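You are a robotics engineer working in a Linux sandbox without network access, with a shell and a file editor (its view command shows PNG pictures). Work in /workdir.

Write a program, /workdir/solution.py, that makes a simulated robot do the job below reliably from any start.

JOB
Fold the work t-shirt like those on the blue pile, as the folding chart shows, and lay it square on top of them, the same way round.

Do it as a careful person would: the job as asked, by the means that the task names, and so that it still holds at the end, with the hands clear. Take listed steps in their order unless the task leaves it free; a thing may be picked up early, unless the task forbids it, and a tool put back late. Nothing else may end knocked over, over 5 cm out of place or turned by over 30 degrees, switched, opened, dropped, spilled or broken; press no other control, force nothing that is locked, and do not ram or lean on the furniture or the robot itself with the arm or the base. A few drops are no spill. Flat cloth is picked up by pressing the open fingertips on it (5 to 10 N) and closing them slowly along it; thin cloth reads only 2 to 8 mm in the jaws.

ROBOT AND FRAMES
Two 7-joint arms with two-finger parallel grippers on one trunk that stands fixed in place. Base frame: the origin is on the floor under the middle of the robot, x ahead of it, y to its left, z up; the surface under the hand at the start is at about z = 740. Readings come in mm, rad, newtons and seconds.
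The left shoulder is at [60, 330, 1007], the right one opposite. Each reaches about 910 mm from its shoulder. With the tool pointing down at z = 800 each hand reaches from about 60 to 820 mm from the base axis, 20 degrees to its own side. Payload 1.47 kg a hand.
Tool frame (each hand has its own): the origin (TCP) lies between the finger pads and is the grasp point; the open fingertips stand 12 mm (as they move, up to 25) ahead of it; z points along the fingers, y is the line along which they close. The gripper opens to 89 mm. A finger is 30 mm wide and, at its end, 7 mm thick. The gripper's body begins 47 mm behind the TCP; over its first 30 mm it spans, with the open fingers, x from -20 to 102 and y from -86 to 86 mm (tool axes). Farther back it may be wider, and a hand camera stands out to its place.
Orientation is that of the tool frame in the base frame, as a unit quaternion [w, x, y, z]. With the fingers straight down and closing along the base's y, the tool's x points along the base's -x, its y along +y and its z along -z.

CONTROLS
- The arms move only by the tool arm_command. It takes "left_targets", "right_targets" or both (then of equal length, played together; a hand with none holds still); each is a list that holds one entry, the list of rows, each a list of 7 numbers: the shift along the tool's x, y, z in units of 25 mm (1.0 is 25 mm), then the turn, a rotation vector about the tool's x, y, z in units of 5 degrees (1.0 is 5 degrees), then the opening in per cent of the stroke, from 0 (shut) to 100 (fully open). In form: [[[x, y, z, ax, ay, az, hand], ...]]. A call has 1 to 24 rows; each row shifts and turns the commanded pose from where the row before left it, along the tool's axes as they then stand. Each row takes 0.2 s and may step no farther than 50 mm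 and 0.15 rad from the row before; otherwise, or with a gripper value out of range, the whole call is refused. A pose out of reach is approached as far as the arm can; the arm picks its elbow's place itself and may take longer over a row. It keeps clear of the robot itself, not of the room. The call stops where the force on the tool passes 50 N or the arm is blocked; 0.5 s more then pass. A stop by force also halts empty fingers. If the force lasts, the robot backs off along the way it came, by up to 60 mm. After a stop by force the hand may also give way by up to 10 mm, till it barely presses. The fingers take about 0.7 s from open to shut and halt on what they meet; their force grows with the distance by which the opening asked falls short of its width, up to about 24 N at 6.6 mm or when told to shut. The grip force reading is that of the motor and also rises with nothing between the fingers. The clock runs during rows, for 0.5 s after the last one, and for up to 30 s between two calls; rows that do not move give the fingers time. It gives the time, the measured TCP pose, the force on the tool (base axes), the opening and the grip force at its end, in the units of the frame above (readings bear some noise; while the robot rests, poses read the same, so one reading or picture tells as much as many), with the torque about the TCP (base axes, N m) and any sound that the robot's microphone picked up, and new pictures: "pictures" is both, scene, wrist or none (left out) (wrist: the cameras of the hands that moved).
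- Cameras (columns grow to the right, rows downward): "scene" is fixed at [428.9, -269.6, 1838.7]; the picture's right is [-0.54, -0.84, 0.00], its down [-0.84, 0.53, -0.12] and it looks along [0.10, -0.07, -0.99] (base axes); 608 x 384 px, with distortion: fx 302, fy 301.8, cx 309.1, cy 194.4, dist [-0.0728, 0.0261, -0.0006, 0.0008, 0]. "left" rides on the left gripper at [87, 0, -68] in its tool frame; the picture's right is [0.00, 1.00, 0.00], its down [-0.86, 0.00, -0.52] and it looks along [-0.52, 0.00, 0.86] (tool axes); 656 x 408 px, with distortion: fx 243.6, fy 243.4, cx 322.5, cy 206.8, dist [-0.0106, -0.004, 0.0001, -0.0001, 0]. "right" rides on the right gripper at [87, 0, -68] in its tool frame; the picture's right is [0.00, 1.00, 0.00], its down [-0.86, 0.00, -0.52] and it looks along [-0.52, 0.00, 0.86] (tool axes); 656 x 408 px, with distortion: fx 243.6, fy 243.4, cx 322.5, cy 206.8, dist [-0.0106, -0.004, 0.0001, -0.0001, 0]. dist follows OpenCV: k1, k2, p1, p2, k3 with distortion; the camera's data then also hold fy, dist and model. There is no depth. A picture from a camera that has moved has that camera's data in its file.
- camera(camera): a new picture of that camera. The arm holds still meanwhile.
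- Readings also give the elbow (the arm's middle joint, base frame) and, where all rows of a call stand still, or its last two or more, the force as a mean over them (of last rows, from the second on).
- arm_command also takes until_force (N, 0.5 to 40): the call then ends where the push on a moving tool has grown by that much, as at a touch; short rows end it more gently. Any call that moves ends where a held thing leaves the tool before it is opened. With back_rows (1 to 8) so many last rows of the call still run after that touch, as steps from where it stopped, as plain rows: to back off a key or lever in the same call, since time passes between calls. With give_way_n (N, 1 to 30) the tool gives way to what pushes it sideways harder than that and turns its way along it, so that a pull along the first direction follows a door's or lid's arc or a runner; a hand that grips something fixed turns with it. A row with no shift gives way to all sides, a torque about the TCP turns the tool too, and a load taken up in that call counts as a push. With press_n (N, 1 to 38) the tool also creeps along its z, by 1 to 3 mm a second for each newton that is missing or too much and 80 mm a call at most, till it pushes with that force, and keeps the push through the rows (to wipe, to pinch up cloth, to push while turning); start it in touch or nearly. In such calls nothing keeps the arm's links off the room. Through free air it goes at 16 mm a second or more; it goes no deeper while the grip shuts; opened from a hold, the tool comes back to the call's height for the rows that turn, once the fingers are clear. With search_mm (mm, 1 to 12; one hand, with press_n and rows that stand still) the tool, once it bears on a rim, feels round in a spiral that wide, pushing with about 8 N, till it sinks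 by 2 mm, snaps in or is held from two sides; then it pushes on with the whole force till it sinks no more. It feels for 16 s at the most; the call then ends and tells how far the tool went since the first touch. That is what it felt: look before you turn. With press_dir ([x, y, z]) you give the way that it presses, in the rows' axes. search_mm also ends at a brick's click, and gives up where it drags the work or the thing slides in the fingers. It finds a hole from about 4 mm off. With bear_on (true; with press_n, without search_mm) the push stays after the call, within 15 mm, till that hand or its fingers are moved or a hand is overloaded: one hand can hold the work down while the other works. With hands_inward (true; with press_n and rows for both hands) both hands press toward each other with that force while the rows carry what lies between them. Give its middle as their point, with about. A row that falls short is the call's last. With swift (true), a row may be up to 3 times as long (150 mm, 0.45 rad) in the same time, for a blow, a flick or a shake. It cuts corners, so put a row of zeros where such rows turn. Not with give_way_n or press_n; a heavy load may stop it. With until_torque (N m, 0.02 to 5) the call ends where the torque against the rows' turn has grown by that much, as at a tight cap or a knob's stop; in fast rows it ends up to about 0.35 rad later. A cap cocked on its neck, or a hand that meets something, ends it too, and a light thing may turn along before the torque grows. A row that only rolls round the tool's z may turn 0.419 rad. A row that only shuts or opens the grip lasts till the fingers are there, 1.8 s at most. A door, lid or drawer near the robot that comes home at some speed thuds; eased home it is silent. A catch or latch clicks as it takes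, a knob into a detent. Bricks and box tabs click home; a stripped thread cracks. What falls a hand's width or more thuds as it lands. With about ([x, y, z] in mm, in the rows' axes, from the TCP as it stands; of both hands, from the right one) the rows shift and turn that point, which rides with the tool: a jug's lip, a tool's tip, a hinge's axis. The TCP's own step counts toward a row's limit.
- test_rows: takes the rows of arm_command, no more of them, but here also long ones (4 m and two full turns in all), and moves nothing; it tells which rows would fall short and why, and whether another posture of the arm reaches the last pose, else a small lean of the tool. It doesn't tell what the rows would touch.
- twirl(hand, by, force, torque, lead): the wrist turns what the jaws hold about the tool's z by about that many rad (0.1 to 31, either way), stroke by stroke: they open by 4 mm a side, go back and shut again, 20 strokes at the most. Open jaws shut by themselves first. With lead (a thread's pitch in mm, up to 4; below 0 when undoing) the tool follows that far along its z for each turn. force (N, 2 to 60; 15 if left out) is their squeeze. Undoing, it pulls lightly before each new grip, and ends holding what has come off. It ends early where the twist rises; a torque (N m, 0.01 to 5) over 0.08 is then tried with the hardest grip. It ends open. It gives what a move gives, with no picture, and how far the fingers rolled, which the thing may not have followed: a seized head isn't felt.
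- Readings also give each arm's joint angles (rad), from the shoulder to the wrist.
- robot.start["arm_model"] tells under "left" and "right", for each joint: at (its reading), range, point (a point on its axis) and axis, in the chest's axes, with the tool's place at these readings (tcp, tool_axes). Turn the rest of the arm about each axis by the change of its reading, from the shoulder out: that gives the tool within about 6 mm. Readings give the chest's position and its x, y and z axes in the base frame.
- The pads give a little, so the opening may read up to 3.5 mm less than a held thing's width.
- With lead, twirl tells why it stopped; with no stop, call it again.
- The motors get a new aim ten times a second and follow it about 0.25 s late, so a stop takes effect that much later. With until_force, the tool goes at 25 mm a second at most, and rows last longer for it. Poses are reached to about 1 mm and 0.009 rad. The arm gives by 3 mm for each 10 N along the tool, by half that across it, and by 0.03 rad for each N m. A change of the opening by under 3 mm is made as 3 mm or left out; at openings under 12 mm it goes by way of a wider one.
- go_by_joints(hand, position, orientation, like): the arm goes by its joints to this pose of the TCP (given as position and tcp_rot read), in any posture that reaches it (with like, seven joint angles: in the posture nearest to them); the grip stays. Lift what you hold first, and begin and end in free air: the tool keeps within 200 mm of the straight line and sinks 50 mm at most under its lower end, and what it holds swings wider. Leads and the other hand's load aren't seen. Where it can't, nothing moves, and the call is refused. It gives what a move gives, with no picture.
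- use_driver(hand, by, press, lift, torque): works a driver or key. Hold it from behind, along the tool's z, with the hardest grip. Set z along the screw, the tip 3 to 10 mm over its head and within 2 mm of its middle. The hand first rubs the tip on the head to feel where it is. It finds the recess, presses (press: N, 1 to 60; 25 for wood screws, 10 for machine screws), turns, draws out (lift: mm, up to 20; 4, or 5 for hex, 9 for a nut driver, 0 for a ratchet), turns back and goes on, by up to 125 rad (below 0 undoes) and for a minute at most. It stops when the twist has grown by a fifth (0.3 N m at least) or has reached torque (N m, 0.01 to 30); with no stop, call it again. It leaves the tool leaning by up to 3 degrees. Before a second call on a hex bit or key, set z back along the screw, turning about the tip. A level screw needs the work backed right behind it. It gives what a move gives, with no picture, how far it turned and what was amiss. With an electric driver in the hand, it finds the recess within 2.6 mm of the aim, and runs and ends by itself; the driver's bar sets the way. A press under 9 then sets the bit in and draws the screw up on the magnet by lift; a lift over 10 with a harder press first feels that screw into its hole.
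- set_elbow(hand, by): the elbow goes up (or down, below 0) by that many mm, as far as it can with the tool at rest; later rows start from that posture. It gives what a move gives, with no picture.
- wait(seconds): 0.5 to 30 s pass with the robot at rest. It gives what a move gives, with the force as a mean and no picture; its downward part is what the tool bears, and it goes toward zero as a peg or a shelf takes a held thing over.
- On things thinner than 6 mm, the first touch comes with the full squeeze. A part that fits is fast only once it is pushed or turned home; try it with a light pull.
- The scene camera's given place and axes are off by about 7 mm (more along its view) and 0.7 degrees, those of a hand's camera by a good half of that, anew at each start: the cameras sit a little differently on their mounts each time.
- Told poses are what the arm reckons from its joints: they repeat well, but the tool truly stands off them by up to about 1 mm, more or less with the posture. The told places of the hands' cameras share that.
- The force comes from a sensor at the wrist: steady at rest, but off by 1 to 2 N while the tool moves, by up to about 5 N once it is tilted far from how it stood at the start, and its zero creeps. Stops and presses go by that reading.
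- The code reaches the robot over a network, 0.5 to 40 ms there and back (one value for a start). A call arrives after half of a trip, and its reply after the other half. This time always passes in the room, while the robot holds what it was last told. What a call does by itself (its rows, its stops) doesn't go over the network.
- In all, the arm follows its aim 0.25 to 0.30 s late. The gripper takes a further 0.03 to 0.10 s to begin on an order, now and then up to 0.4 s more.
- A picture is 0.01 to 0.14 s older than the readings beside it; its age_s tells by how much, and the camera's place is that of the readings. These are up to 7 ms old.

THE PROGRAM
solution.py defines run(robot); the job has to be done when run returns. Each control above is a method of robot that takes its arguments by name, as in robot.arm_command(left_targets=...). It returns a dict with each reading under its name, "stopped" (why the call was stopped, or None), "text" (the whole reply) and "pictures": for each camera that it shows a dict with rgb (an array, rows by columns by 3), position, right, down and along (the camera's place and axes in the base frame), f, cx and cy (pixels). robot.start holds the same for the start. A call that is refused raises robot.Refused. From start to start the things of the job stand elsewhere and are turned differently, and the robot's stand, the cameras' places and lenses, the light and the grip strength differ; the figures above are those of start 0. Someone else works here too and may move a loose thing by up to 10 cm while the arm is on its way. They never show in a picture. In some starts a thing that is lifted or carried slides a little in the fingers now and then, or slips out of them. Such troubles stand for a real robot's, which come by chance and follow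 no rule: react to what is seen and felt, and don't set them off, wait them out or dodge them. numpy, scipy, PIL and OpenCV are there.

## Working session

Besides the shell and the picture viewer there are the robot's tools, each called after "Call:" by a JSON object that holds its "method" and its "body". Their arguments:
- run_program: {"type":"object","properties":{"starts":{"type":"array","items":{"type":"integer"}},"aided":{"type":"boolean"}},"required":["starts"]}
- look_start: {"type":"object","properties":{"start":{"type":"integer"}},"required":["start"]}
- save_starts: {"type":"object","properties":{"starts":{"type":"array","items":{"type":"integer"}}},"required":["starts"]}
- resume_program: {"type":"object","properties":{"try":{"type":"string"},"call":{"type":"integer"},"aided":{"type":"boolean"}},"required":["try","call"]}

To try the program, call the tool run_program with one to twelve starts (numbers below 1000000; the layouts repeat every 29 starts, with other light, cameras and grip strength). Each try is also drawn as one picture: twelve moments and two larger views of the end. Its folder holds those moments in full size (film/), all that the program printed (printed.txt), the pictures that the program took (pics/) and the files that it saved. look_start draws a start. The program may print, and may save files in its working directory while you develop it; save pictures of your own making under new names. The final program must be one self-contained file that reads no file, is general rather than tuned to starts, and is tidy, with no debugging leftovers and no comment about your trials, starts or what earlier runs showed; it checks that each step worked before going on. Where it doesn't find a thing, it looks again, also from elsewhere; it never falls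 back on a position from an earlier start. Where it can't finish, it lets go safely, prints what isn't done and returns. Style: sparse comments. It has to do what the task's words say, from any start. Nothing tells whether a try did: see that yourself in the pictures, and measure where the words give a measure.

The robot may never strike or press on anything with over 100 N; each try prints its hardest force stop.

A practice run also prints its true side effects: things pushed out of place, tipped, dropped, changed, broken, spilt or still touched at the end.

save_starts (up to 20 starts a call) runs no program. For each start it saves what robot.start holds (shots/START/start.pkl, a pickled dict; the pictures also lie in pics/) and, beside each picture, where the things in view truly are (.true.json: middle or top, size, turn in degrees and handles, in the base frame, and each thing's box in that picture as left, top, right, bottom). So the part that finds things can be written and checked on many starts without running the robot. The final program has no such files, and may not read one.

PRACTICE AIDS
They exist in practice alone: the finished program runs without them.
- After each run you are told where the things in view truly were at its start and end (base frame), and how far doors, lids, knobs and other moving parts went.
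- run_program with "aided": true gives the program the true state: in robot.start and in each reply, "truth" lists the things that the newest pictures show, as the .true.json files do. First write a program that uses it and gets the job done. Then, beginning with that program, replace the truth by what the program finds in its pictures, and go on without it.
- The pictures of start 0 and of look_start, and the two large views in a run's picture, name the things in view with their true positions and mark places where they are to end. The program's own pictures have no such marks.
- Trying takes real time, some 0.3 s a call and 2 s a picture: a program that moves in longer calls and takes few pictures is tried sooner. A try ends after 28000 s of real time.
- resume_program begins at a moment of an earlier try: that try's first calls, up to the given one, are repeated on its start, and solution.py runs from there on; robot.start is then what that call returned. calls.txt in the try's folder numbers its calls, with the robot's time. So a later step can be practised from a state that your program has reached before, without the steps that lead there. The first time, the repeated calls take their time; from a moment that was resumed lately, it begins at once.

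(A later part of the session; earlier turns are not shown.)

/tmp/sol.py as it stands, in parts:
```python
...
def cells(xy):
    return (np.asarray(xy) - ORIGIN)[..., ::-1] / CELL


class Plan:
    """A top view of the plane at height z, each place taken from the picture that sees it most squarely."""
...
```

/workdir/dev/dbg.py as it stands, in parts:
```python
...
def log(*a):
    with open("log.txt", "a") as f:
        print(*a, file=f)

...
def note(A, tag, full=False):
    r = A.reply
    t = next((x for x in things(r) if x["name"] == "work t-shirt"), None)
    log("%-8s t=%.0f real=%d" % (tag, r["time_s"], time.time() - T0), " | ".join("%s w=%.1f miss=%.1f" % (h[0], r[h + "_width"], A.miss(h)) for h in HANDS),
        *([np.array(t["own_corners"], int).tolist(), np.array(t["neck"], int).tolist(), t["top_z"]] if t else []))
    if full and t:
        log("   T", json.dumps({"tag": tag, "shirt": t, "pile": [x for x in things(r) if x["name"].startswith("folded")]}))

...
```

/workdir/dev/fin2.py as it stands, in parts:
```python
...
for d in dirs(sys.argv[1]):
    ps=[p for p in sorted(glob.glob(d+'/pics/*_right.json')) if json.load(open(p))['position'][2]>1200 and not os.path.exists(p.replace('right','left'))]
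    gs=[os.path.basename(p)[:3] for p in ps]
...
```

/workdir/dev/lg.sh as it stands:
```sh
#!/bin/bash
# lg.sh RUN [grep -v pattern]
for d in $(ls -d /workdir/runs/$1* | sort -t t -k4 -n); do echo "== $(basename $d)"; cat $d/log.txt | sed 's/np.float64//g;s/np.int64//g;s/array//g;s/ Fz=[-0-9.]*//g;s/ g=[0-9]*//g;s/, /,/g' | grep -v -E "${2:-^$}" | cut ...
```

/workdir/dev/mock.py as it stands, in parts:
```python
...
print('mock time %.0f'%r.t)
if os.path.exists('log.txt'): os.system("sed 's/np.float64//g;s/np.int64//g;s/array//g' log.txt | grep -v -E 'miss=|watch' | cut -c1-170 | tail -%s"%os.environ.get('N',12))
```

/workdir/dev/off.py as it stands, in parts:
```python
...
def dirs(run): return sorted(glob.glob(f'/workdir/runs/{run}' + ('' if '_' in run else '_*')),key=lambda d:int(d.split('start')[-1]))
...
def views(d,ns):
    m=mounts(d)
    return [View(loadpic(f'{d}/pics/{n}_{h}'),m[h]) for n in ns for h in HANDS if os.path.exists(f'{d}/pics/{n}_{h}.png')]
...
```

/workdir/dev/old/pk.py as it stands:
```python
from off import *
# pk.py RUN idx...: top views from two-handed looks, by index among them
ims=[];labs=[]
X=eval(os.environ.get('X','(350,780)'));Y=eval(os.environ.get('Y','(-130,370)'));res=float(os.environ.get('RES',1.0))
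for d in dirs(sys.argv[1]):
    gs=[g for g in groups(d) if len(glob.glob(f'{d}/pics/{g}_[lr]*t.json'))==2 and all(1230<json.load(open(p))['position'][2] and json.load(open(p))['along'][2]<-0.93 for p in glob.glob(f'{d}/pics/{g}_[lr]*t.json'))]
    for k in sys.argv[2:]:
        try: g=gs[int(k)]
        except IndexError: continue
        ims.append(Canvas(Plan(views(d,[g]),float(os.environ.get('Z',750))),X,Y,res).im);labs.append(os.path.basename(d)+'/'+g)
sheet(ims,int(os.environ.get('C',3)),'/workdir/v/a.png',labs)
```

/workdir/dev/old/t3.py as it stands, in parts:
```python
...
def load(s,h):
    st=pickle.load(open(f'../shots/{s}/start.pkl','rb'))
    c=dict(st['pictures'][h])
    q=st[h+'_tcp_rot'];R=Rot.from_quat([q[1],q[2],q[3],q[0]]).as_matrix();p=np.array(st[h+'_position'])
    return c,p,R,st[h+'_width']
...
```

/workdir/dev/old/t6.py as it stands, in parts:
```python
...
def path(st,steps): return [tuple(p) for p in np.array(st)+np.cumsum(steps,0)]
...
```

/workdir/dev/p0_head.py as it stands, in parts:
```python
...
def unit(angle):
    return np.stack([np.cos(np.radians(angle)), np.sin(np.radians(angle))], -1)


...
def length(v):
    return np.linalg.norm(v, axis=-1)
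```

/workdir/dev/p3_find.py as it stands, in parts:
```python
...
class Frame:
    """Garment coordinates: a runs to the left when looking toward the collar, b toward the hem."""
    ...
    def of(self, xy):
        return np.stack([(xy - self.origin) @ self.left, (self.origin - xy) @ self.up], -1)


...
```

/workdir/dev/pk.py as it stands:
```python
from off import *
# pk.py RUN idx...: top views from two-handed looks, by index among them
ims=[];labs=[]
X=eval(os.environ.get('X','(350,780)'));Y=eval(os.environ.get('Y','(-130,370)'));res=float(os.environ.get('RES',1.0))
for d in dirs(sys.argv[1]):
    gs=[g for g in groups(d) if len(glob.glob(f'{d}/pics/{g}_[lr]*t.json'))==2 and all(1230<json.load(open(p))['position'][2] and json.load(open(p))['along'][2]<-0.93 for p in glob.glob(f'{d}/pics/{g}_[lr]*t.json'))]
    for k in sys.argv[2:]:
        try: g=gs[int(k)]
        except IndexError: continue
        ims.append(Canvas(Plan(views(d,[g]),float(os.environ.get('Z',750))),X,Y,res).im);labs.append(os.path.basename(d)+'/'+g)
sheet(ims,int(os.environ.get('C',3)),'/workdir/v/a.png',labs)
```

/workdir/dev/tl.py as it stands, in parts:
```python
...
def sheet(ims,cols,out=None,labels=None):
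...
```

Call:
{"method": "run_program", "body": {"starts": [1108,1109,1110,1111,1112,1113,1114,1115,1116,1117,1118,1119], "aided": true}}

```text
start 1108: the program ran to its end; ended at 291 s after 102 calls; force stops 2, the hardest at 50 N; side effects: ws pile was pushed out of place; picture: runs/036_start1108/film.png
truly, at the start (base frame, mm): work t-shirt middle [445.0, 88.0, 751.0], its own corners (two of the hem, then the upper outer ends) [[598.0, 97.0, 766.0], [353.0, 200.0, 790.0], [550.0, -208.0, 741.0], [338.0, 394.0, 741.0]], the middle of its top edge [625.0, 167.0, 742.0], 47% lying open; folded work t-shirt middle [446.0, -517.0, 789.0], turned -97.0 degrees
truly, at the end (base frame, mm): work t-shirt middle [452.0, -424.0, 813.0], its own corners (two of the hem, then the upper outer ends) [[605.0, -311.0, 806.0], [580.0, -521.0, 803.0], [523.0, -426.0, 815.0], [543.0, -415.0, 822.0]], the middle of its top edge [631.0, -435.0, 800.0], 30% lying open
Trying again: a move was stopped: stopped in row 14 (right hand): the force on the tool passed its limit at 50 N (the readings are from after the stop); the commanded pose is now the measured one.
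Trying again: a move was stopped: stopped in row 14 (right hand): the force on the tool passed its limit at 50 N (the readings are from after the stop); the commanded pose is now the measured one.
Trying again: the pile is not to be seen.
FAILED

start 1109: the program ran to its end; ended at 269 s after 95 calls; force stops 1, the hardest at 50 N; side effects: ws pile was pushed out of place; picture: runs/036_start1109/film.png
truly, at the start (base frame, mm): work t-shirt middle [440.0, 14.0, 751.0], its own corners (two of the hem, then the upper outer ends) [[594.0, 18.0, 766.0], [352.0, 128.0, 790.0], [537.0, -285.0, 741.0], [342.0, 323.0, 741.0]], the middle of its top edge [623.0, 87.0, 742.0], 47% lying open; folded work t-shirt middle [469.0, -556.0, 789.0], turned -85.0 degrees
truly, at the end (base frame, mm): work t-shirt middle [456.0, -390.0, 812.0], its own corners (two of the hem, then the upper outer ends) [[565.0, -269.0, 818.0], [598.0, -453.0, 804.0], [538.0, -388.0, 818.0], [544.0, -361.0, 833.0]], the middle of its top edge [629.0, -378.0, 800.0], 29% lying open
Trying again: a move was stopped: stopped in row 12 (right hand): the force on the tool passed its limit at 50 N (the readings are from after the stop); the commanded pose is now the measured one.
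Trying again: the pile is not to be seen.
FAILED

start 1110: the program ran to its end; ended at 216 s after 82 calls; force stops 0; side effects: ws pile was pushed out of place; picture: runs/036_start1110/film.png
truly, at the start (base frame, mm): work t-shirt middle [485.0, -43.0, 751.0], its own corners (two of the hem, then the upper outer ends) [[629.0, 8.0, 766.0], [365.0, 38.0, 790.0], [669.0, -298.0, 741.0], [295.0, 221.0, 741.0]], the middle of its top edge [635.0, 83.0, 742.0], 47% lying open
truly, at the end (base frame, mm): work t-shirt middle [552.0, 267.0, 752.0], its own corners (two of the hem, then the upper outer ends) [[616.0, 398.0, 747.0], [531.0, 430.0, 752.0], [629.0, 313.0, 755.0], [490.0, 326.0, 753.0]], the middle of its top edge [581.0, 436.0, 742.0], 27% lying open; folded work t-shirt middle [479.0, -156.0, 789.0], turned -94.0 degrees; folded work t-shirt middle [496.0, -159.0, 769.0], turned -93.0 degrees; folded work t-shirt middle [491.0, -160.0, 749.0], turned -95.0 degrees
Trying again: an arm cannot get where it should.
FAILED

start 1111: the program ran to its end; ended at 266 s after 95 calls; force stops 0; side effects: ws pile was pushed out of place; picture: runs/036_start1111/film.png
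truly, at the start (base frame, mm): work t-shirt middle [391.0, -26.0, 751.0], its own corners (two of the hem, then the upper outer ends) [[541.0, 5.0, 766.0], [283.0, 71.0, 790.0], [537.0, -304.0, 741.0], [240.0, 262.0, 741.0]], the middle of its top edge [557.0, 78.0, 742.0], 47% lying open; folded work t-shirt middle [460.0, -512.0, 789.0], turned -96.0 degrees; folded work t-shirt middle [477.0, -520.0, 769.0], turned -95.0 degrees; folded work t-shirt middle [471.0, -516.0, 749.0], turned -98.0 degrees
truly, at the end (base frame, mm): work t-shirt middle [466.0, -488.0, 813.0], its own corners (two of the hem, then the upper outer ends) [[616.0, -412.0, 804.0], [594.0, -584.0, 803.0], [573.0, -527.0, 823.0], [551.0, -460.0, 826.0]], the middle of its top edge [642.0, -487.0, 800.0], 29% lying open; folded work t-shirt middle [486.0, -496.0, 789.0], turned -97.0 degrees; folded work t-shirt middle [502.0, -503.0, 769.0], turned -96.0 degrees
Trying again: a move was stopped: stopped in row 4 (right hand): the held thing left the tool; the commanded pose is now the measured one.

start 1112: the program ran to its end; ended at 151 s after 61 calls; force stops 0; side effects: none; picture: runs/036_start1112/film.png
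truly, at the start (base frame, mm): work t-shirt middle [418.0, 57.0, 751.0], its own corners (two of the hem, then the upper outer ends) [[569.0, 84.0, 766.0], [313.0, 158.0, 790.0], [557.0, -224.0, 741.0], [275.0, 349.0, 741.0]], the middle of its top edge [587.0, 157.0, 742.0], 47% lying open; folded work t-shirt middle [414.0, -558.0, 789.0], turned -92.0 degrees; folded work t-shirt middle [431.0, -559.0, 769.0], turned -90.0 degrees; folded work t-shirt middle [425.0, -556.0, 749.0], turned -93.0 degrees
truly, at the end (base frame, mm): work t-shirt middle [547.0, 199.0, 747.0], its own corners (two of the hem, then the upper outer ends) [[551.0, -165.0, 752.0], [502.0, -125.0, 773.0], [625.0, 380.0, 756.0], [501.0, 371.0, 754.0]], the middle of its top edge [566.0, 496.0, 742.0], 50% lying open; folded work t-shirt middle [414.0, -558.0, 789.0], turned -92.0 degrees; folded work t-shirt middle [425.0, -556.0, 749.0], turned -93.0 degrees; folded work t-shirt middle [431.0, -559.0, 769.0], turned -90.0 degrees; folding chart middle [761.0, -555.0, 875.0], turned -92.0 degrees
Trying again: a hand cannot reach the cloth.
FAILED

start 1113: the program ran to its end; ended at 277 s after 101 calls; force stops 1, the hardest at 50 N; side effects: ws pile was pushed out of place; picture: runs/036_start1113/film.png
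truly, at the start (base frame, mm): work t-shirt middle [479.0, 3.0, 751.0], its own corners (two of the hem, then the upper outer ends) [[621.0, 60.0, 766.0], [356.0, 80.0, 790.0], [673.0, -244.0, 741.0], [279.0, 259.0, 741.0]], the middle of its top edge [624.0, 135.0, 742.0], 47% lying open; folded work t-shirt middle [489.0, -524.0, 789.0], turned -95.0 degrees; folded work t-shirt middle [506.0, -530.0, 769.0], turned -94.0 degrees; folded work t-shirt middle [499.0, -528.0, 749.0], turned -97.0 degrees; folding chart middle [840.0, -525.0, 875.0], turned -95.0 degrees
truly, at the end (base frame, mm): work t-shirt middle [483.0, -495.0, 811.0], its own corners (two of the hem, then the upper outer ends) [[640.0, -433.0, 807.0], [611.0, -573.0, 808.0], [582.0, -479.0, 810.0], [540.0, -521.0, 829.0]], the middle of its top edge [657.0, -479.0, 800.0], 29% lying open; folded work t-shirt middle [504.0, -490.0, 789.0], turned -97.0 degrees
Trying again: a move was stopped: stopped in row 4 (right hand): the held thing left the tool; the commanded pose is now the measured one.
Trying again: a move was stopped: stopped in row 14 (right hand): the force on the tool passed its limit at 50 N (the readings are from after the stop); the commanded pose is now the measured one.

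start 1114: the program ran to its end; ended at 227 s after 96 calls; force stops 0; side effects: ws pile was pushed out of place; ws pile was pushed out of place; picture: runs/036_start1114/film.png
truly, at the start (base frame, mm): work t-shirt middle [479.0, 5.0, 751.0], its own corners (two of the hem, then the upper outer ends) [[632.0, 7.0, 766.0], [391.0, 121.0, 790.0], [571.0, -295.0, 741.0], [384.0, 316.0, 741.0]], the middle of its top edge [662.0, 76.0, 742.0], 47% lying open; folded work t-shirt middle [457.0, -532.0, 789.0], turned -87.0 degrees; folded work t-shirt middle [472.0, -527.0, 769.0], turned -86.0 degrees; folded work t-shirt middle [466.0, -525.0, 749.0], turned -88.0 degrees; folding chart middle [794.0, -507.0, 875.0], turned -92.0 degrees
truly, at the end (base frame, mm): work t-shirt middle [546.0, 196.0, 752.0], its own corners (two of the hem, then the upper outer ends) [[605.0, 335.0, 746.0], [569.0, 336.0, 744.0], [612.0, 237.0, 757.0], [487.0, 252.0, 751.0]], the middle of its top edge [570.0, 376.0, 742.0], 27% lying open; folded work t-shirt middle [474.0, -226.0, 790.0], turned -87.0 degrees; folded work t-shirt middle [490.0, -218.0, 759.0], turned -85.0 degrees; folded work t-shirt middle [482.0, -299.0, 749.0], turned -86.0 degrees
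Trying again: a move was stopped: stopped in row 4 (right hand): the held thing left the tool; the commanded pose is now the measured one.
Trying again: an arm cannot get where it should.
FAILED

start 1115: the program ran to its end; ended at 272 s after 96 calls; force stops 1, the hardest at 50 N; side effects: ws pile was pushed out of place; picture: runs/036_start1115/film.png
truly, at the start (base frame, mm): work t-shirt middle [421.0, 86.0, 751.0], its own corners (two of the hem, then the upper outer ends) [[572.0, 112.0, 766.0], [316.0, 186.0, 790.0], [560.0, -196.0, 741.0], [278.0, 377.0, 741.0]], the middle of its top edge [590.0, 185.0, 742.0], 48% lying open
truly, at the end (base frame, mm): work t-shirt middle [430.0, -359.0, 813.0], its own corners (two of the hem, then the upper outer ends) [[547.0, -295.0, 822.0], [520.0, -486.0, 807.0], [511.0, -342.0, 807.0], [528.0, -367.0, 829.0]], the middle of its top edge [618.0, -354.0, 801.0], 30% lying open
Trying again: a move was stopped: stopped in row 12 (right hand): the force on the tool passed its limit at 50 N (the readings are from after the stop); the commanded pose is now the measured one.
Trying again: the pile is not to be seen.
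FAILED

start 1116: the program ran to its end; ended at 90 s after 27 calls; force stops 0; side effects: none; picture: runs/036_start1116/film.png
truly, at the start (base frame, mm): work t-shirt middle [481.0, -60.0, 751.0], its own corners (two of the hem, then the upper outer ends) [[632.0, -34.0, 766.0], [377.0, 40.0, 790.0], [618.0, -342.0, 741.0], [339.0, 232.0, 741.0]], the middle of its top edge [651.0, 38.0, 742.0], 47% lying open
truly, at the end (base frame, mm): work t-shirt middle [500.0, 267.0, 743.0], its own corners (two of the hem, then the upper outer ends) [[619.0, -70.0, 743.0], [286.0, -10.0, 730.0], [287.0, 427.0, 638.0], [782.0, 388.0, 741.0]], the middle of its top edge [488.0, 484.0, 742.0], 72% lying open
Trying again: an edge of the shirt is not where it should be.
Trying again: an edge of the shirt is not where it should be.
FAILED

start 1117: the program ran to its end; ended at 264 s after 94 calls; force stops 0; side effects: ws pile was pushed out of place; picture: runs/036_start1117/film.png
truly, at the start (base frame, mm): work t-shirt middle [438.0, 26.0, 751.0], its own corners (two of the hem, then the upper outer ends) [[587.0, 60.0, 766.0], [328.0, 122.0, 790.0], [590.0, -248.0, 741.0], [281.0, 311.0, 741.0]], the middle of its top edge [602.0, 134.0, 742.0], 47% lying open
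truly, at the end (base frame, mm): work t-shirt middle [418.0, -526.0, 814.0], its own corners (two of the hem, then the upper outer ends) [[544.0, -437.0, 815.0], [540.0, -618.0, 802.0], [505.0, -535.0, 808.0], [501.0, -502.0, 827.0]], the middle of its top edge [597.0, -528.0, 800.0], 29% lying open; folded work t-shirt middle [437.0, -527.0, 789.0], turned -92.0 degrees; folded work t-shirt middle [454.0, -527.0, 769.0], turned -91.0 degrees

start 1118: the program ran to its end; ended at 265 s after 93 calls; force stops 0; side effects: ws pile was pushed out of place; picture: runs/036_start1118/film.png
truly, at the start (base frame, mm): work t-shirt middle [481.0, -22.0, 751.0], its own corners (two of the hem, then the upper outer ends) [[630.0, 11.0, 766.0], [372.0, 74.0, 790.0], [631.0, -298.0, 741.0], [326.0, 263.0, 741.0]], the middle of its top edge [646.0, 84.0, 742.0], 47% lying open; folded work t-shirt middle [453.0, -574.0, 789.0], turned -99.0 degrees; folded work t-shirt middle [469.0, -585.0, 769.0], turned -98.0 degrees; folded work t-shirt middle [463.0, -576.0, 749.0], turned -100.0 degrees
truly, at the end (base frame, mm): work t-shirt middle [448.0, -555.0, 812.0], its own corners (two of the hem, then the upper outer ends) [[601.0, -473.0, 804.0], [553.0, -670.0, 810.0], [527.0, -537.0, 805.0], [522.0, -587.0, 814.0]], the middle of its top edge [628.0, -580.0, 800.0], 29% lying open; folded work t-shirt middle [457.0, -560.0, 789.0], turned -100.0 degrees; folded work t-shirt middle [473.0, -568.0, 760.0], turned -99.0 degrees

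start 1119: the program ran to its end; ended at 269 s after 97 calls; force stops 0; side effects: none; picture: runs/036_start1119/film.png
truly, at the start (base frame, mm): work t-shirt middle [486.0, 18.0, 751.0], its own corners (two of the hem, then the upper outer ends) [[631.0, 68.0, 766.0], [367.0, 101.0, 790.0], [666.0, -239.0, 741.0], [300.0, 284.0, 741.0]], the middle of its top edge [638.0, 142.0, 742.0], 47% lying open
truly, at the end (base frame, mm): work t-shirt middle [454.0, -531.0, 813.0], its own corners (two of the hem, then the upper outer ends) [[615.0, -494.0, 803.0], [553.0, -637.0, 800.0], [546.0, -548.0, 805.0], [531.0, -589.0, 815.0]], the middle of its top edge [626.0, -592.0, 800.0], 28% lying open; folded work t-shirt middle [483.0, -533.0, 789.0], turned -109.0 degrees; folded work t-shirt middle [497.0, -532.0, 769.0], turned -108.0 degrees
Trying again: a move was stopped: stopped in row 3 (right hand): the held thing left the tool; the commanded pose is now the measured one.
Trying again: a move was stopped: stopped in row 4 (right hand): the held thing left the tool; the commanded pose is now the measured one.
```

```bash
cd /workdir/dev; for n in 1108 1111 1114 1117; do W=230 ./lg.sh 036_start$n "^   [TP]|watch|^grip|^pinch|lack|\^\^|File|^$" | sed -n '1p;/fetch_pile/,$p'; done
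```

```text
== 036_start1108
-- fetch_pile t=172
pile (([ 447.,-516.]),(-6.2)) 0.92
pile (([ 447.,-516.]),(-6.3)) 0.92
  ! t=192.6 stops so far: 1,the hardest at 50 N
  ! t=192.6 stopped in row 14 (right hand): the force on the tool passed its limit at 50 N (the readings are from after the stop); the commanded pose is now the measured one
   stop right [452.7,-405.8,768.9] [-0.3,-0.1,3.2] [-0.01,0.02,0.02] [0.32,0.21,-0.53,2.48,0.49,0.54,1.05] [167.8,-322.0,1283.9] [[ 453. -380.  761.]]
    raise Trouble("a move was stopped: " + self.reply["stopped"])
<run_path>.Trouble: a move was stopped: stopped in row 14 (right hand): the force on the tool passed its limit at 50 N (the readings are from after the stop); the commanded pose is now the measured one
  ! t=194.8 stops so far: 1,the hardest at 50 N
  ! t=200.1 stops so far: 1,the hardest at 50 N
  ! t=201.5 stops so far: 1,the hardest at 50 N
pile (([ 478.,-249.]),(-7.8)) 0.87
  ! t=207.0 stops so far: 1,the hardest at 50 N
  ! t=208.7 stops so far: 1,the hardest at 50 N
  ! t=213.1 stops so far: 1,the hardest at 50 N
  ! t=214.4 stops so far: 1,the hardest at 50 N
  ! t=216.2 stops so far: 1,the hardest at 50 N
  ! t=221.5 stops so far: 1,the hardest at 50 N
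  ! t=222.9 stops so far: 1,the hardest at 50 N
pile (([ 472.,-205.]),(-5.6)) 0.84
-- turn_over t=223
  ! t=225.4 stops so far: 1,the hardest at 50 N
centre [555. 392.] 84.3 [[137,-137],[139,-140],[142,-136]] [356,358,348]
  ! t=234.4 stops so far: 1,the hardest at 50 N
  ! t=235.8 stops so far: 1,the hardest at 50 N
  ! t=236.7 stops so far: 1,the hardest at 50 N
  ! t=239.4 stops so far: 1,the hardest at 50 N
  ! t=244.4 stops so far: 1,the hardest at 50 N
  ! t=249.7 stops so far: 1,the hardest at 50 N
  ! t=250.9 stops so far: 1,the hardest at 50 N
  ! t=255.6 stops so far: 1,the hardest at 50 N
  ! t=257.6 stops so far: 1,the hardest at 50 N
  ! t=259.9 stops so far: 1,the hardest at 50 N
  ! t=263.4 stops so far: 1,the hardest at 50 N
-- slide_pile True t=263
  ! t=265.8 stops so far: 1,the hardest at 50 N
pile (([ 472.,-197.]),(-3.0)) 0.68
on pile  t=266 real=1749 l w=88.8 miss=1.0 | r w=88.3 miss=1.2 [[614,-88,807],[586,-298,804],[530,-201,817],[549,-190,823]] [637,-211,800] 839.0
  ! t=268.2 stops so far: 1,the hardest at 50 N
  ! t=269.7 stops so far: 1,the hardest at 50 N
  ! t=272.5 stops so far: 1,the hardest at 50 N
  ! t=275.4 stops so far: 1,the hardest at 50 N
  ! t=279.7 stops so far: 1,the hardest at 50 N
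  ! t=282.9 stops so far: 2,the hardest at 50 N
  ! t=282.9 stopped in row 14 (right hand): the force on the tool passed its limit at 50 N (the readings are from after the stop); the commanded pose is now the measured one
   stop right [474.2,-270.8,772.7] [0.0,-0.8,3.7] [-0.03,0.03,0.03] [0.22,0.26,0.02,2.34,-0.45,0.68,-0.87] [182.1,-302.1,1277.0] [[ 465. -353.  761.]]
    raise Trouble("a move was stopped: " + self.reply["stopped"])
<run_path>.Trouble: a move was stopped: stopped in row 14 (right hand): the force on the tool passed its limit at 50 N (the readings are from after the stop); the commanded pose is now the measured one
  ! t=285.1 stops so far: 2,the hardest at 50 N
  ! t=288.2 stops so far: 2,the hardest at 50 N
pile None 0.0
LET GO tion.py",line 872,in slide_pile
    P,arms = self.look_at_pile(loaded),self.arms
    r = f(self,*a,**k)
    raise Trouble("the pile is not to be seen")
<run_path>.Trouble: the pile is not to be seen
  ! t=289.7 stops so far: 2,the hardest at 50 N
  ! t=291.3 stops so far: 2,the hardest at 50 N
pile None 0.0
ution.py",line 1033,in run
    _run(robot)
    folder.achieve(folder.slide_pile,folder.home,True)
    r = f(self,*a,**k)
    if step(*args):
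    P,arms = self.look_at_pile(loaded),self.arms
    r = f(self,*a,**k)
    raise Trouble("the pile is not to be seen")
<run_path>.Trouble: the pile is not to be seen
== 036_start1111
-- fetch_pile t=171
pile (([ 463.,-509.]),(-5.4)) 0.91
pile (([ 463.,-509.]),(-5.5)) 0.91
pile (([ 474.,-230.]),(-5.1)) 0.68
-- turn_over t=199
centre [559. 391.] 85.3 [[140,-138],[144,-144],[140,-139]] [349,356,346]
-- slide_pile True t=240
pile (([ 470.,-217.]),(0.1)) 0.66
on pile  t=243 real=1722 l w=88.7 miss=2.0 | r w=88.7 miss=1.4 [[599,-146,804],[580,-319,803],[558,-262,824],[534,-195,827]] [625,-221,800] 840.0
  ! t=261.6 stopped in row 4 (right hand): the held thing left the tool; the commanded pose is now the measured one
   stop right [481.2,-316.9,842.8] [0.4,0.3,0.1] [-0.05,0.07,-0.01] [0.07,0.09,0.09,2.32,-0.42,0.86,-1.02] [139.0,-320.0,1293.9] [[ 481. -316.  962.]]
LET GO l,35,950))
    raise Trouble("a move was stopped: " + self.reply["stopped"])
<run_path>.Trouble: a move was stopped: stopped in row 4 (right hand): the held thing left the tool; the commanded pose is now the measured one
pile (([ 484.,-497.]),(-2.9)) 0.56
end      t=266 real=1791 l w=88.7 miss=0.9 | r w=88.7 miss=0.7 [[616,-412,804],[594,-584,803],[573,-527,823],[551,-460,826]] [642,-487,800] 840.0
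== 036_start1114
-- fetch_pile t=180
pile (([ 456.,-529.]),(3.9)) 0.88
pile (([ 456.,-529.]),(3.9)) 0.89
  ! t=201.1 stopped in row 4 (right hand): the held thing left the tool; the commanded pose is now the measured one
   stop right [483.2,-403.5,854.6] [0.3,0.1,0.6] [-0.02,0.05,0.02] [0.49,0.08,-0.72,2.32,0.26,0.82,1.09] [130.9,-331.9,1295.8] [[ 483. -403.  962.]]
LET GO l,35,950))
    raise Trouble("a move was stopped: " + self.reply["stopped"])
<run_path>.Trouble: a move was stopped: stopped in row 4 (right hand): the held thing left the tool; the commanded pose is now the measured one
pile (([ 472.,-223.]),(4.8)) 0.74
-- turn_over t=209
centre [572. 395.] 81.3 [[132,-128],[134,-133],[134,-132]] [353,358,352]
  ! t=218.1 right hand out of reach,approached as far as the arm can: row 5 (row 5: the arm would meet the other arm; short by 23.0 mm and 0.122 rad)
  ! t=218.8 right hand out of reach,approached as far as the arm can: row 1 (row 1: the arm would meet the other arm; short by 24.0 mm and 0.122 rad)
  ! t=220.1 right hand out of reach,approached as far as the arm can: row 1 (row 1: the arm would meet the other arm; short by 24.0 mm and 0.122 rad)
  ! t=221.4 right hand out of reach,approached as far as the arm can: row 1 (row 1: the arm would meet the other arm; short by 27.0 mm and 0.14 rad)
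  ! t=222.2 right hand out of reach,approached as far as the arm can: row 1 (row 1: the arm would meet the other arm; short by 26.0 mm and 0.14 rad)
  ! t=222.9 right hand out of reach,approached as far as the arm can: row 1 (row 1: the arm would meet the other arm; short by 26.0 mm and 0.14 rad)
LET GO e(),z=900))
    return self.move({hand: goal})
    raise Trouble("an arm cannot get where it should")
<run_path>.Trouble: an arm cannot get where it should
  ! t=223.7 right hand out of reach,approached as far as the arm can: row 1 (row 1: the arm would meet the other arm; short by 26.0 mm and 0.14 rad)
  ! t=224.5 right hand out of reach,approached as far as the arm can: row 1 (row 1: the arm would meet the other arm; short by 25.0 mm and 0.14 rad)
  ! t=225.2 left hand out of reach,approached as far as the arm can: row 1 (row 1: the arm would meet the other arm; short by 5.0 mm and 0.0 rad)
  ! t=225.2 right hand out of reach,approached as far as the arm can: row 1 (row 1: the arm would meet the other arm; short by 21.0 mm and 0.14 rad)
  ! t=226.0 left hand out of reach,approached as far as the arm can: row 1 (row 1: the arm would meet the other arm; short by 5.0 mm and 0.0 rad)
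  ! t=226.0 right hand out of reach,approached as far as the arm can: row 1 (row 1: the arm would meet the other arm; short by 21.0 mm and 0.14 rad)
  ! t=226.7 left hand out of reach,approached as far as the arm can: row 1 (row 1: the arm would meet the other arm; short by 5.0 mm and 0.0 rad)
  ! t=226.7 right hand out of reach,approached as far as the arm can: row 1 (row 1: the arm would meet the other arm; short by 21.0 mm and 0.14 rad)
  ! t=227.5 left hand out of reach,approached as far as the arm can: row 1 (row 1: the arm would meet the other arm; short by 5.0 mm and 0.0 rad)
  ! t=227.5 right hand out of reach,approached as far as the arm can: row 1 (row 1: the arm would meet the other arm; short by 21.0 mm and 0.14 rad)
s)
    self.achieve(*step)
    r = f(self,*a,**k)
    self.let_go()
    r = f(self,*a,**k)
    arms.move(eased | {"rows": 3},{h: changed(p,z=max(p[2],950)) for h,p in eased.items()})
    raise Trouble("an arm cannot get where it should")
<run_path>.Trouble: an arm cannot get where it should
== 036_start1117
-- fetch_pile t=173
pile (([ 422.,-543.]),(-2.5)) 0.92
pile (([ 423.,-543.]),(-2.4)) 0.92
pile (([ 474.,-231.]),(-1.9)) 0.73
-- turn_over t=202
centre [574. 391.] 81.3 [[142,-138],[135,-137],[143,-142]] [347,350,343]
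-- slide_pile True t=239
pile (([ 470.,-228.]),(-1.3)) 0.56
on pile  t=241 real=1719 l w=88.8 miss=0.7 | r w=88.8 miss=0.6 [[582,-144,815],[575,-325,802],[541,-240,809],[538,-207,828]] [632,-234,800] 839.0
pile (([ 434.,-527.]),(-1.8)) 0.59
end      t=264 real=1789 l w=88.8 miss=0.5 | r w=88.8 miss=2.4 [[544,-437,815],[540,-618,802],[505,-535,808],[501,-502,827]] [597,-528,800] 838.0
```

```bash
cd /workdir/dev; for n in 1110 1112 1116; do W=200 ./lg.sh 036_start$n "^   [TP]|lack|\^\^|File|^$" | tail -32; done; grep -h watch ../runs/036*/log.txt | awk '{printf "%s ", $2}'
```

```text
pile (([ 520.,-565.]),(-4.4)) 0.92
pile (([ 479.,-156.]),(-4.0)) 0.92
-- turn_over t=200
centre [587. 455.] 79.4 [[135,-133],[140,-140],[139,-136]] [345,348,337]
  ! t=206.9 right hand out of reach,approached as far as the arm can: row 4 (row 4: the arm would meet the other arm; short by 4.0 mm and 0.017 rad)
  ! t=207.6 right hand out of reach,approached as far as the arm can: row 1 (row 1: the arm would meet the other arm; short by 24.0 mm and 0.122 rad)
  ! t=208.9 right hand out of reach,approached as far as the arm can: row 1 (row 1: the arm would meet the other arm; short by 24.0 mm and 0.122 rad)
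  ! t=209.7 right hand out of reach,approached as far as the arm can: row 1 (row 1: the arm would meet the other arm; short by 24.0 mm and 0.122 rad)
  ! t=211.0 right hand out of reach,approached as far as the arm can: row 1 (row 1: the arm would meet the other arm; short by 27.0 mm and 0.14 rad)
  ! t=211.8 right hand out of reach,approached as far as the arm can: row 1 (row 1: the arm would meet the other arm; short by 27.0 mm and 0.14 rad)
LET GO e(),z=900))
    return self.move({hand: goal})
    raise Trouble("an arm cannot get where it should")
<run_path>.Trouble: an arm cannot get where it should
  ! t=212.6 right hand out of reach,approached as far as the arm can: row 1 (row 1: the arm would meet the other arm; short by 27.0 mm and 0.14 rad)
  ! t=213.3 right hand out of reach,approached as far as the arm can: row 1 (row 1: the arm would meet the other arm; short by 26.0 mm and 0.14 rad)
  ! t=214.1 left hand out of reach,approached as far as the arm can: row 1 (row 1: the arm would meet the other arm; short by 5.0 mm and 0.0 rad)
  ! t=214.1 right hand out of reach,approached as far as the arm can: row 1 (row 1: the arm would meet the other arm; short by 21.0 mm and 0.14 rad)
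  ! t=214.8 left hand out of reach,approached as far as the arm can: row 1 (row 1: the arm would meet the other arm; short by 5.0 mm and 0.0 rad)
  ! t=214.8 right hand out of reach,approached as far as the arm can: row 1 (row 1: the arm would meet the other arm; short by 22.0 mm and 0.14 rad)
  ! t=215.6 left hand out of reach,approached as far as the arm can: row 1 (row 1: the arm would meet the other arm; short by 5.0 mm and 0.0 rad)
  ! t=215.6 right hand out of reach,approached as far as the arm can: row 1 (row 1: the arm would meet the other arm; short by 22.0 mm and 0.14 rad)
  ! t=216.4 left hand out of reach,approached as far as the arm can: row 1 (row 1: the arm would meet the other arm; short by 5.0 mm and 0.0 rad)
  ! t=216.4 right hand out of reach,approached as far as the arm can: row 1 (row 1: the arm would meet the other arm; short by 22.0 mm and 0.14 rad)
s)
    self.achieve(*step)
    r = f(self,*a,**k)
    self.let_go()
    r = f(self,*a,**k)
    arms.move(eased | {"rows": 3},{h: changed(p,z=max(p[2],950)) for h,p in eased.items()})
    raise Trouble("an arm cannot get where it should")
<run_path>.Trouble: an arm cannot get where it should
grip     t=110 real=848 l w=4.3 miss=6.6 | r w=88.8 miss=0.9 [[551,-165,752],[501,-126,773],[377,394,754],[708,355,749]] [566,496,742] 775.0
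pinch [([390.0,371.0],0)]
   watch -3
grip     t=121 real=960 l w=3.3 miss=3.8 | r w=88.8 miss=0.7 [[551,-165,752],[498,-125,772],[386,389,747],[501,371,757]] [566,496,742] 778.0
-- fold_hem t=129
centre [564. 516.] 86.5 [[134,-140],[138,-138],[133,-137],[127,-124],[119,-125]] [683,677,678]
  ! t=136.6 left hand out of reach,approached as far as the arm can: row 16 (row 16: the arm would meet the other arm; short by 10.0 mm and 0.035 rad)
pinch [([621.0,-123.0],-20),([437.0,-107.0],0)]
  ! t=137.9 left hand out of reach,approached as far as the arm can: row 1 (row 1: the arm would meet the other arm; short by 41.0 mm and 0.052 rad)
  ! t=139.1 left hand out of reach,approached as far as the arm can: row 2 (row 2: the arm would meet the other arm; short by 15.0 mm and 0.017 rad)
  ! t=140.7 left hand out of reach,approached as far as the arm can: row 1 (row 1: the arm would meet the other arm; short by 21.0 mm and 0.017 rad)
  ! t=142.3 left hand out of reach,approached as far as the arm can: row 1 (row 1: the arm would meet the other arm; short by 20.0 mm and 0.017 rad)
  ! t=143.1 left hand out of reach,approached as far as the arm can: row 1 (row 1: the arm would meet the other arm; short by 36.0 mm and 0.017 rad)
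  ! t=144.1 left hand out of reach,approached as far as the arm can: row 2 (row 2: the arm would meet the other arm; short by 31.0 mm and 0.017 rad)
    self.pinch(*pinches,least=3.0)
    r = f(self,*a,**k)
    raise Trouble("a hand cannot reach the cloth")
<run_path>.Trouble: a hand cannot reach the cloth
  ! t=144.9 left hand out of reach,approached as far as the arm can: row 1 (row 1: the arm would meet the other arm; short by 16.0 mm and 0.017 rad)
  ! t=146.5 right hand out of reach,approached as far as the arm can: row 1 (row 1: the arm would meet the other arm; short by 39.0 mm and 0.0 rad)
  ! t=147.4 right hand out of reach,approached as far as the arm can: row 1 (row 1: the arm would meet the other arm; short by 20.0 mm and 0.0 rad)
  ! t=148.3 right hand out of reach,approached as far as the arm can: row 1 (row 1: the arm would meet the other arm; short by 38.0 mm and 0.0 rad)
  ! t=149.3 right hand out of reach,approached as far as the arm can: row 1 (row 1: the arm would meet the other arm; short by 36.0 mm and 0.0 rad)
  ! t=150.9 right hand out of reach,approached as far as the arm can: row 1 (row 1: the arm would meet the other arm; short by 16.0 mm and 0.0 rad)
s)
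    self.achieve(*step)
    r = f(self,*a,**k)
    self.let_go()
    r = f(self,*a,**k)
    arms.move(eased | {"rows": 3},{h: changed(p,z=max(p[2],950)) for h,p in eased.items()})
    raise Trouble("an arm cannot get where it should")
<run_path>.Trouble: an arm cannot get where it should
== 036_start1116
start 1116 {'GRIP': (78,60,26)}
-- spread t=0
pile (([ 543.,-548.]),(-6.5)) 0.91
pinch [([439.0,190.0],0),([626.0,-223.0],0)]
   watch 6
   watch 0
grip     t=22 real=91 l w=3.4 miss=5.5 | r w=3.4 miss=5.2 [[631,-38,766],[377,40,790],[621,-341,745],[340,232,742]] [642,31,743] 796.0
refit [508. 532.] 91.2 0.97
-- open_shoulders t=46
refit [476. 510.] 87.1 0.63
-- fold_side -1 t=83
    return _outline_along(depth,start,way,span)
    raise Trouble("an edge of the shirt is not where it should be")
<run_path>.Trouble: an edge of the shirt is not where it should be
    return _outline_along(depth,start,way,span)
    raise Trouble("an edge of the shirt is not where it should be")
<run_path>.Trouble: an edge of the shirt is not where it should be
637,in achieve
    if step(*args):
    Pinch("right",F.at(self.side_at(depth,s,610),610),-out,90)]
    return F.of(outline_along(depth,F.at(s * FOLD,b),s * F.left,150))[0]
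    return _outline_along(depth,start,way,span)
    raise Trouble("an edge of the shirt is not where it should be")
<run_path>.Trouble: an edge of the shirt is not where it should be
2 0 1 -6 0 2 2 6 -2 0 -3 2 2 2 4 6 3 3 -1 -3 0 2 0 -1 1 4 6 5 4 10 1 0 -1 -3 2 2 -4 0 -2 2 2 8 1 4 -1 4 6 4 3 1 -8 -5 2 2 2 6 6 0 2 2 -6 -3 2 6 2 4 3 4 1 2 2 4 4 4 3 3 -1 -1 -4 -4 -4 -2 
```

```bash
cd /workdir/dev; cat > fin.py <<'EOF'
from off import *
import re
# fin.py RUN [tag]: packet on the pile, with the outline of the pile's top shirt as measured before
tag=sys.argv[2] if len(sys.argv)>2 else 'on pile'
ims=[];labs=[]
for d in dirs(sys.argv[1]):
    L=open(d+'/log.txt').read().replace('np.float64','').replace('array','').split('\n')
    Ps=[json.loads(l[5:]) for l in L if l.startswith('   P')]
    Ps=[p for p in Ps if p['tag']==tag]
    if not Ps: continue
    pos=np.array(Ps[-1]['position'])
    g=[os.path.basename(p)[:3] for p in sorted(glob.glob(d+'/pics/*_right.json')) if length(np.array(json.load(open(p))['position'])-pos)<0.2][-1]
    k=next(i for i,l in enumerate(L) if l.startswith('-- turn_over'))
    piles=[l for l in L[:k] if l.startswith('pile')]
    v=[float(x) for x in re.findall(r'-?\d+\.?\d*',piles[-1] if tag=='on pile' else piles[1])]
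    c=np.array(v[:2]); ang=v[2]
    T=[json.loads(l[5:]) for l in L if l.startswith('   T')]
    t=[x for x in T if x['tag']==tag][-1]
    if tag!='on pile' and t['pile']:
        top=max(t['pile'],key=lambda p:p['centre'][2])
        if top['centre'][2]>785: c=np.array(top['centre'][:2]); ang=top['yaw']+90
    P=Frame(c+178*unit(ang),ang)
    plan=Plan(views(d,[g]),float(os.environ.get('Z',815)))
    res=float(os.environ.get('RES',1.1))
    a,b=np.meshgrid(np.arange(200,-200,-res),np.arange(-50,420,res))
    uv=cells(P.origin+a[...,None]*P.left-b[...,None]*P.up).astype(np.float32)
    med=np.median(plan.rgb[plan.cloth].max(1))
    im=np.ascontiguousarray(np.clip(255*(cv2.remap(plan.rgb,uv,None,cv2.INTER_CUBIC).clip(0)*(160/med)/255)**0.9,0,255).astype(np.uint8)[...,::-1])
    px=lambda a,b:(int((200-a)/res),int((b+50)/res))
    cv2.rectangle(im,px(143,-8),px(-143,364),(0,255,0),1)
    for p in t['shirt']['corners']: cv2.circle(im,px(*P.of(np.array(p[:2]))),3,(0,0,255),-1)
    for p in t['shirt']['own_corners']: cv2.circle(im,px(*P.of(np.array(p[:2]))),3,(0,255,255),1)
    cv2.circle(im,px(*P.of(np.array(t['shirt']['neck'][:2]))),3,(255,255,255),-1)
    print(os.path.basename(d),L[0][11:],'corners',[P.of(np.array(p[:2])).round().astype(int).tolist()+[int(p[2]-799)] for p in t['shirt']['corners']],'neck',P.of(np.array(t['shirt']['neck'][:2])).round(),'top',t['shirt']['top_z']-799)
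    ims.append(im);labs.append(os.path.basename(d)[4:]+' top %d'%(t['shirt']['top_z']-799))
sheet(ims,int(os.environ.get('C',4)),'/workdir/v/a.png',labs)
EOF
RES=1.6 X="(150,900)" Y="(-250,600)" C=3 python3 pk.py 036_start1116 2 3 4 5 && cp ../v/a.png ../v/b.png; grep -E "lack|refit" ../runs/036_start1116/log.txt; python3 fin.py 036
```

```text
refit [508. 532.] 91.2 0.97
lack -128 87
lack 128 84
lack -128 25
refit [476. 510.] 87.1 0.63
036_start1108 {} corners [[-124, 22, 7], [141, 32, 9], [130, 357, 9], [-135, 338, 23]] neck [10. 13.] top 40.0
036_start1109 {} corners [[-135, 358, 11], [-142, 35, 6], [137, 40, 20], [137, 364, 17]] neck [-5. 31.] top 42.0
036_start1111 {'DRAG_IN': 60} corners [[-120, 352, 19], [-119, 22, 6], [152, 52, 7], [130, 372, 14]] neck [22. 28.] top 41.0
036_start1113 {'HEM_FOLD': 122} corners [[-116, 26, 15], [134, 48, 30], [124, 358, 21], [-113, 349, 20]] neck [26. 28.] top 36.0
036_start1115 {'GRIP': (78, 60, 26)} corners [[-123, 31, 10], [156, 38, 25], [131, 353, 12], [-122, 367, 7]] neck [20. 11.] top 39.0
036_start1117 {'SPREAD': 5} corners [[-140, 334, 20], [-140, 28, 7], [128, 30, 15], [144, 351, 20]] neck [ 2. 20.] top 40.0
036_start1118 {'FOLD': 128, 'HEM_FOLD': 132, 'SPREAD': 5} corners [[-112, 13, 15], [141, 26, 0], [125, 351, 22], [-128, 345, 9]] neck [8. 4.] top 37.0
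036_start1119 {'FOLD': 128, 'HEM_FOLD': 132, 'DRAG_IN': 60} corners [[-128, 45, 24], [136, 31, 15], [129, 366, 17], [-115, 375, 8]] neck [-7. 26.] top 42.0
```

View /workdir/v/a.png

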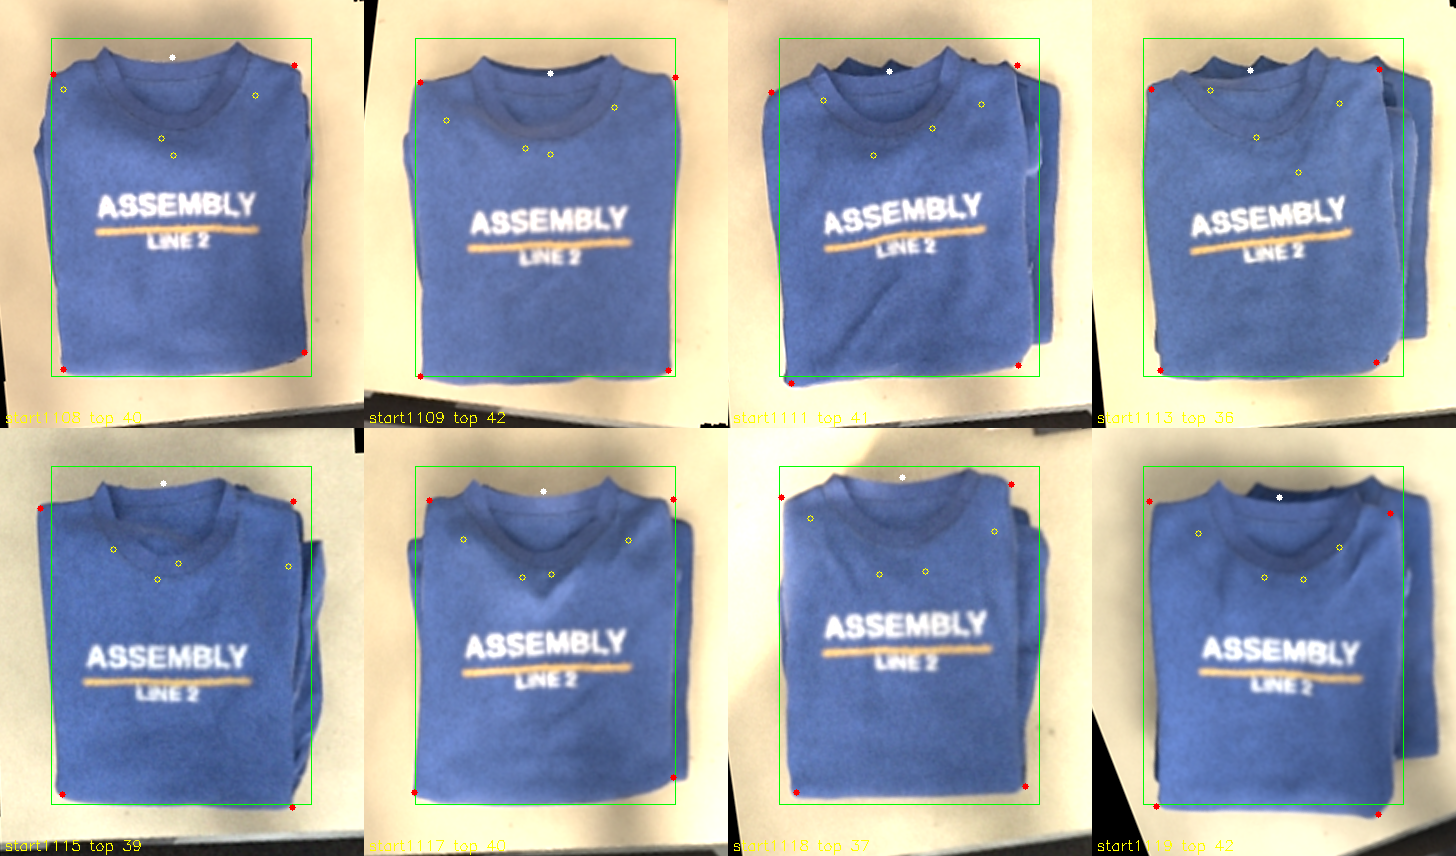

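View /workdir/v/b.png

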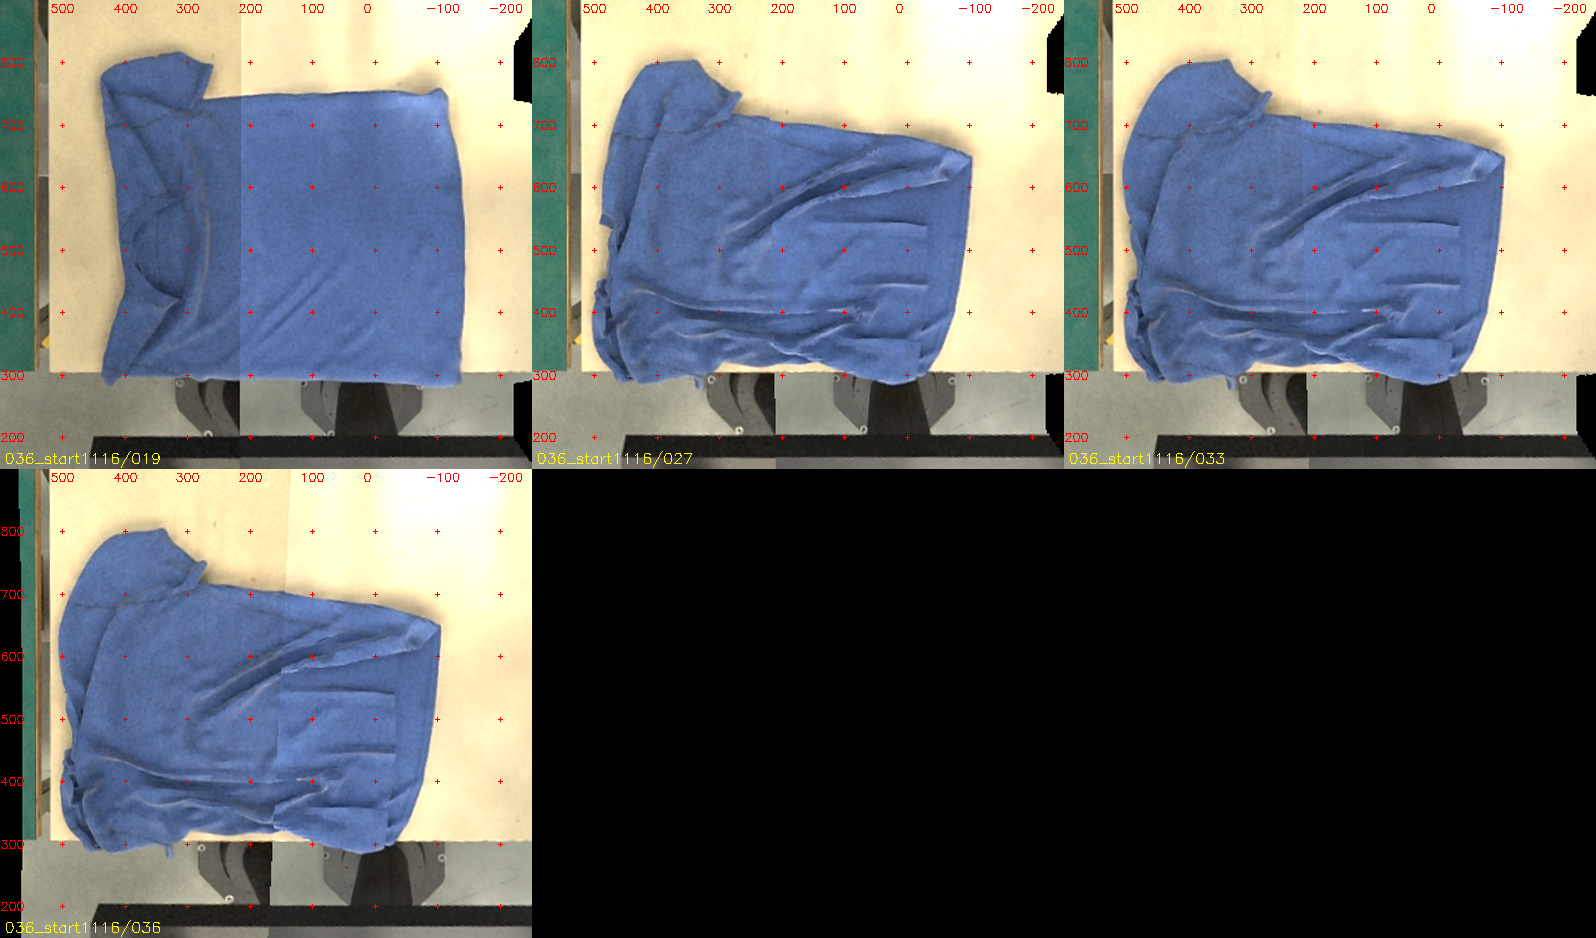

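```bash
cd /workdir/runs/036_start1116; ls film; cat calls.txt | sed -n 14,24p; python3 - <<'EOF'
import cv2,glob,numpy as np
fs=sorted(glob.glob('film/*.png'))[5:9]
ims=[cv2.imread(f) for f in fs]; print(ims[0].shape)
cv2.imwrite('/workdir/v/a.png',np.vstack([np.hstack(ims[:2]),np.hstack(ims[2:])]))
EOF
python3 - <<'EOF'
import pickle
s=pickle.load(open('/workdir/shots/0/start.pkl','rb'))
for h in('left','right'):
    m=s['arm_model'][h]
    print(h,[(j['range']) for j in (m['joints'] if 'joints' in m else m)] if True else m)
EOF
```

```text
00_0s.png
01_10s.png
02_17s.png
03_28s.png
04_39s.png
05_46s.png
06_57s.png
07_62s.png
08_69s.png
09_83s.png
10_90s.png
11_90s.png
14 46.5 s arm_command
15 50.8 s go_by_joints
16 57.0 s arm_command
17 62.4 s arm_command
18 64.5 s arm_command
19 68.6 s arm_command
20 71.3 s go_by_joints
21 76.8 s arm_command
22 78.4 s arm_command
23 83.3 s arm_command
24 85.0 s arm_command
(400, 640, 3)Traceback (most recent call last):
  File "<stdin>", line 5, in <module>
TypeError: string indices must be integers, not 'str'
```

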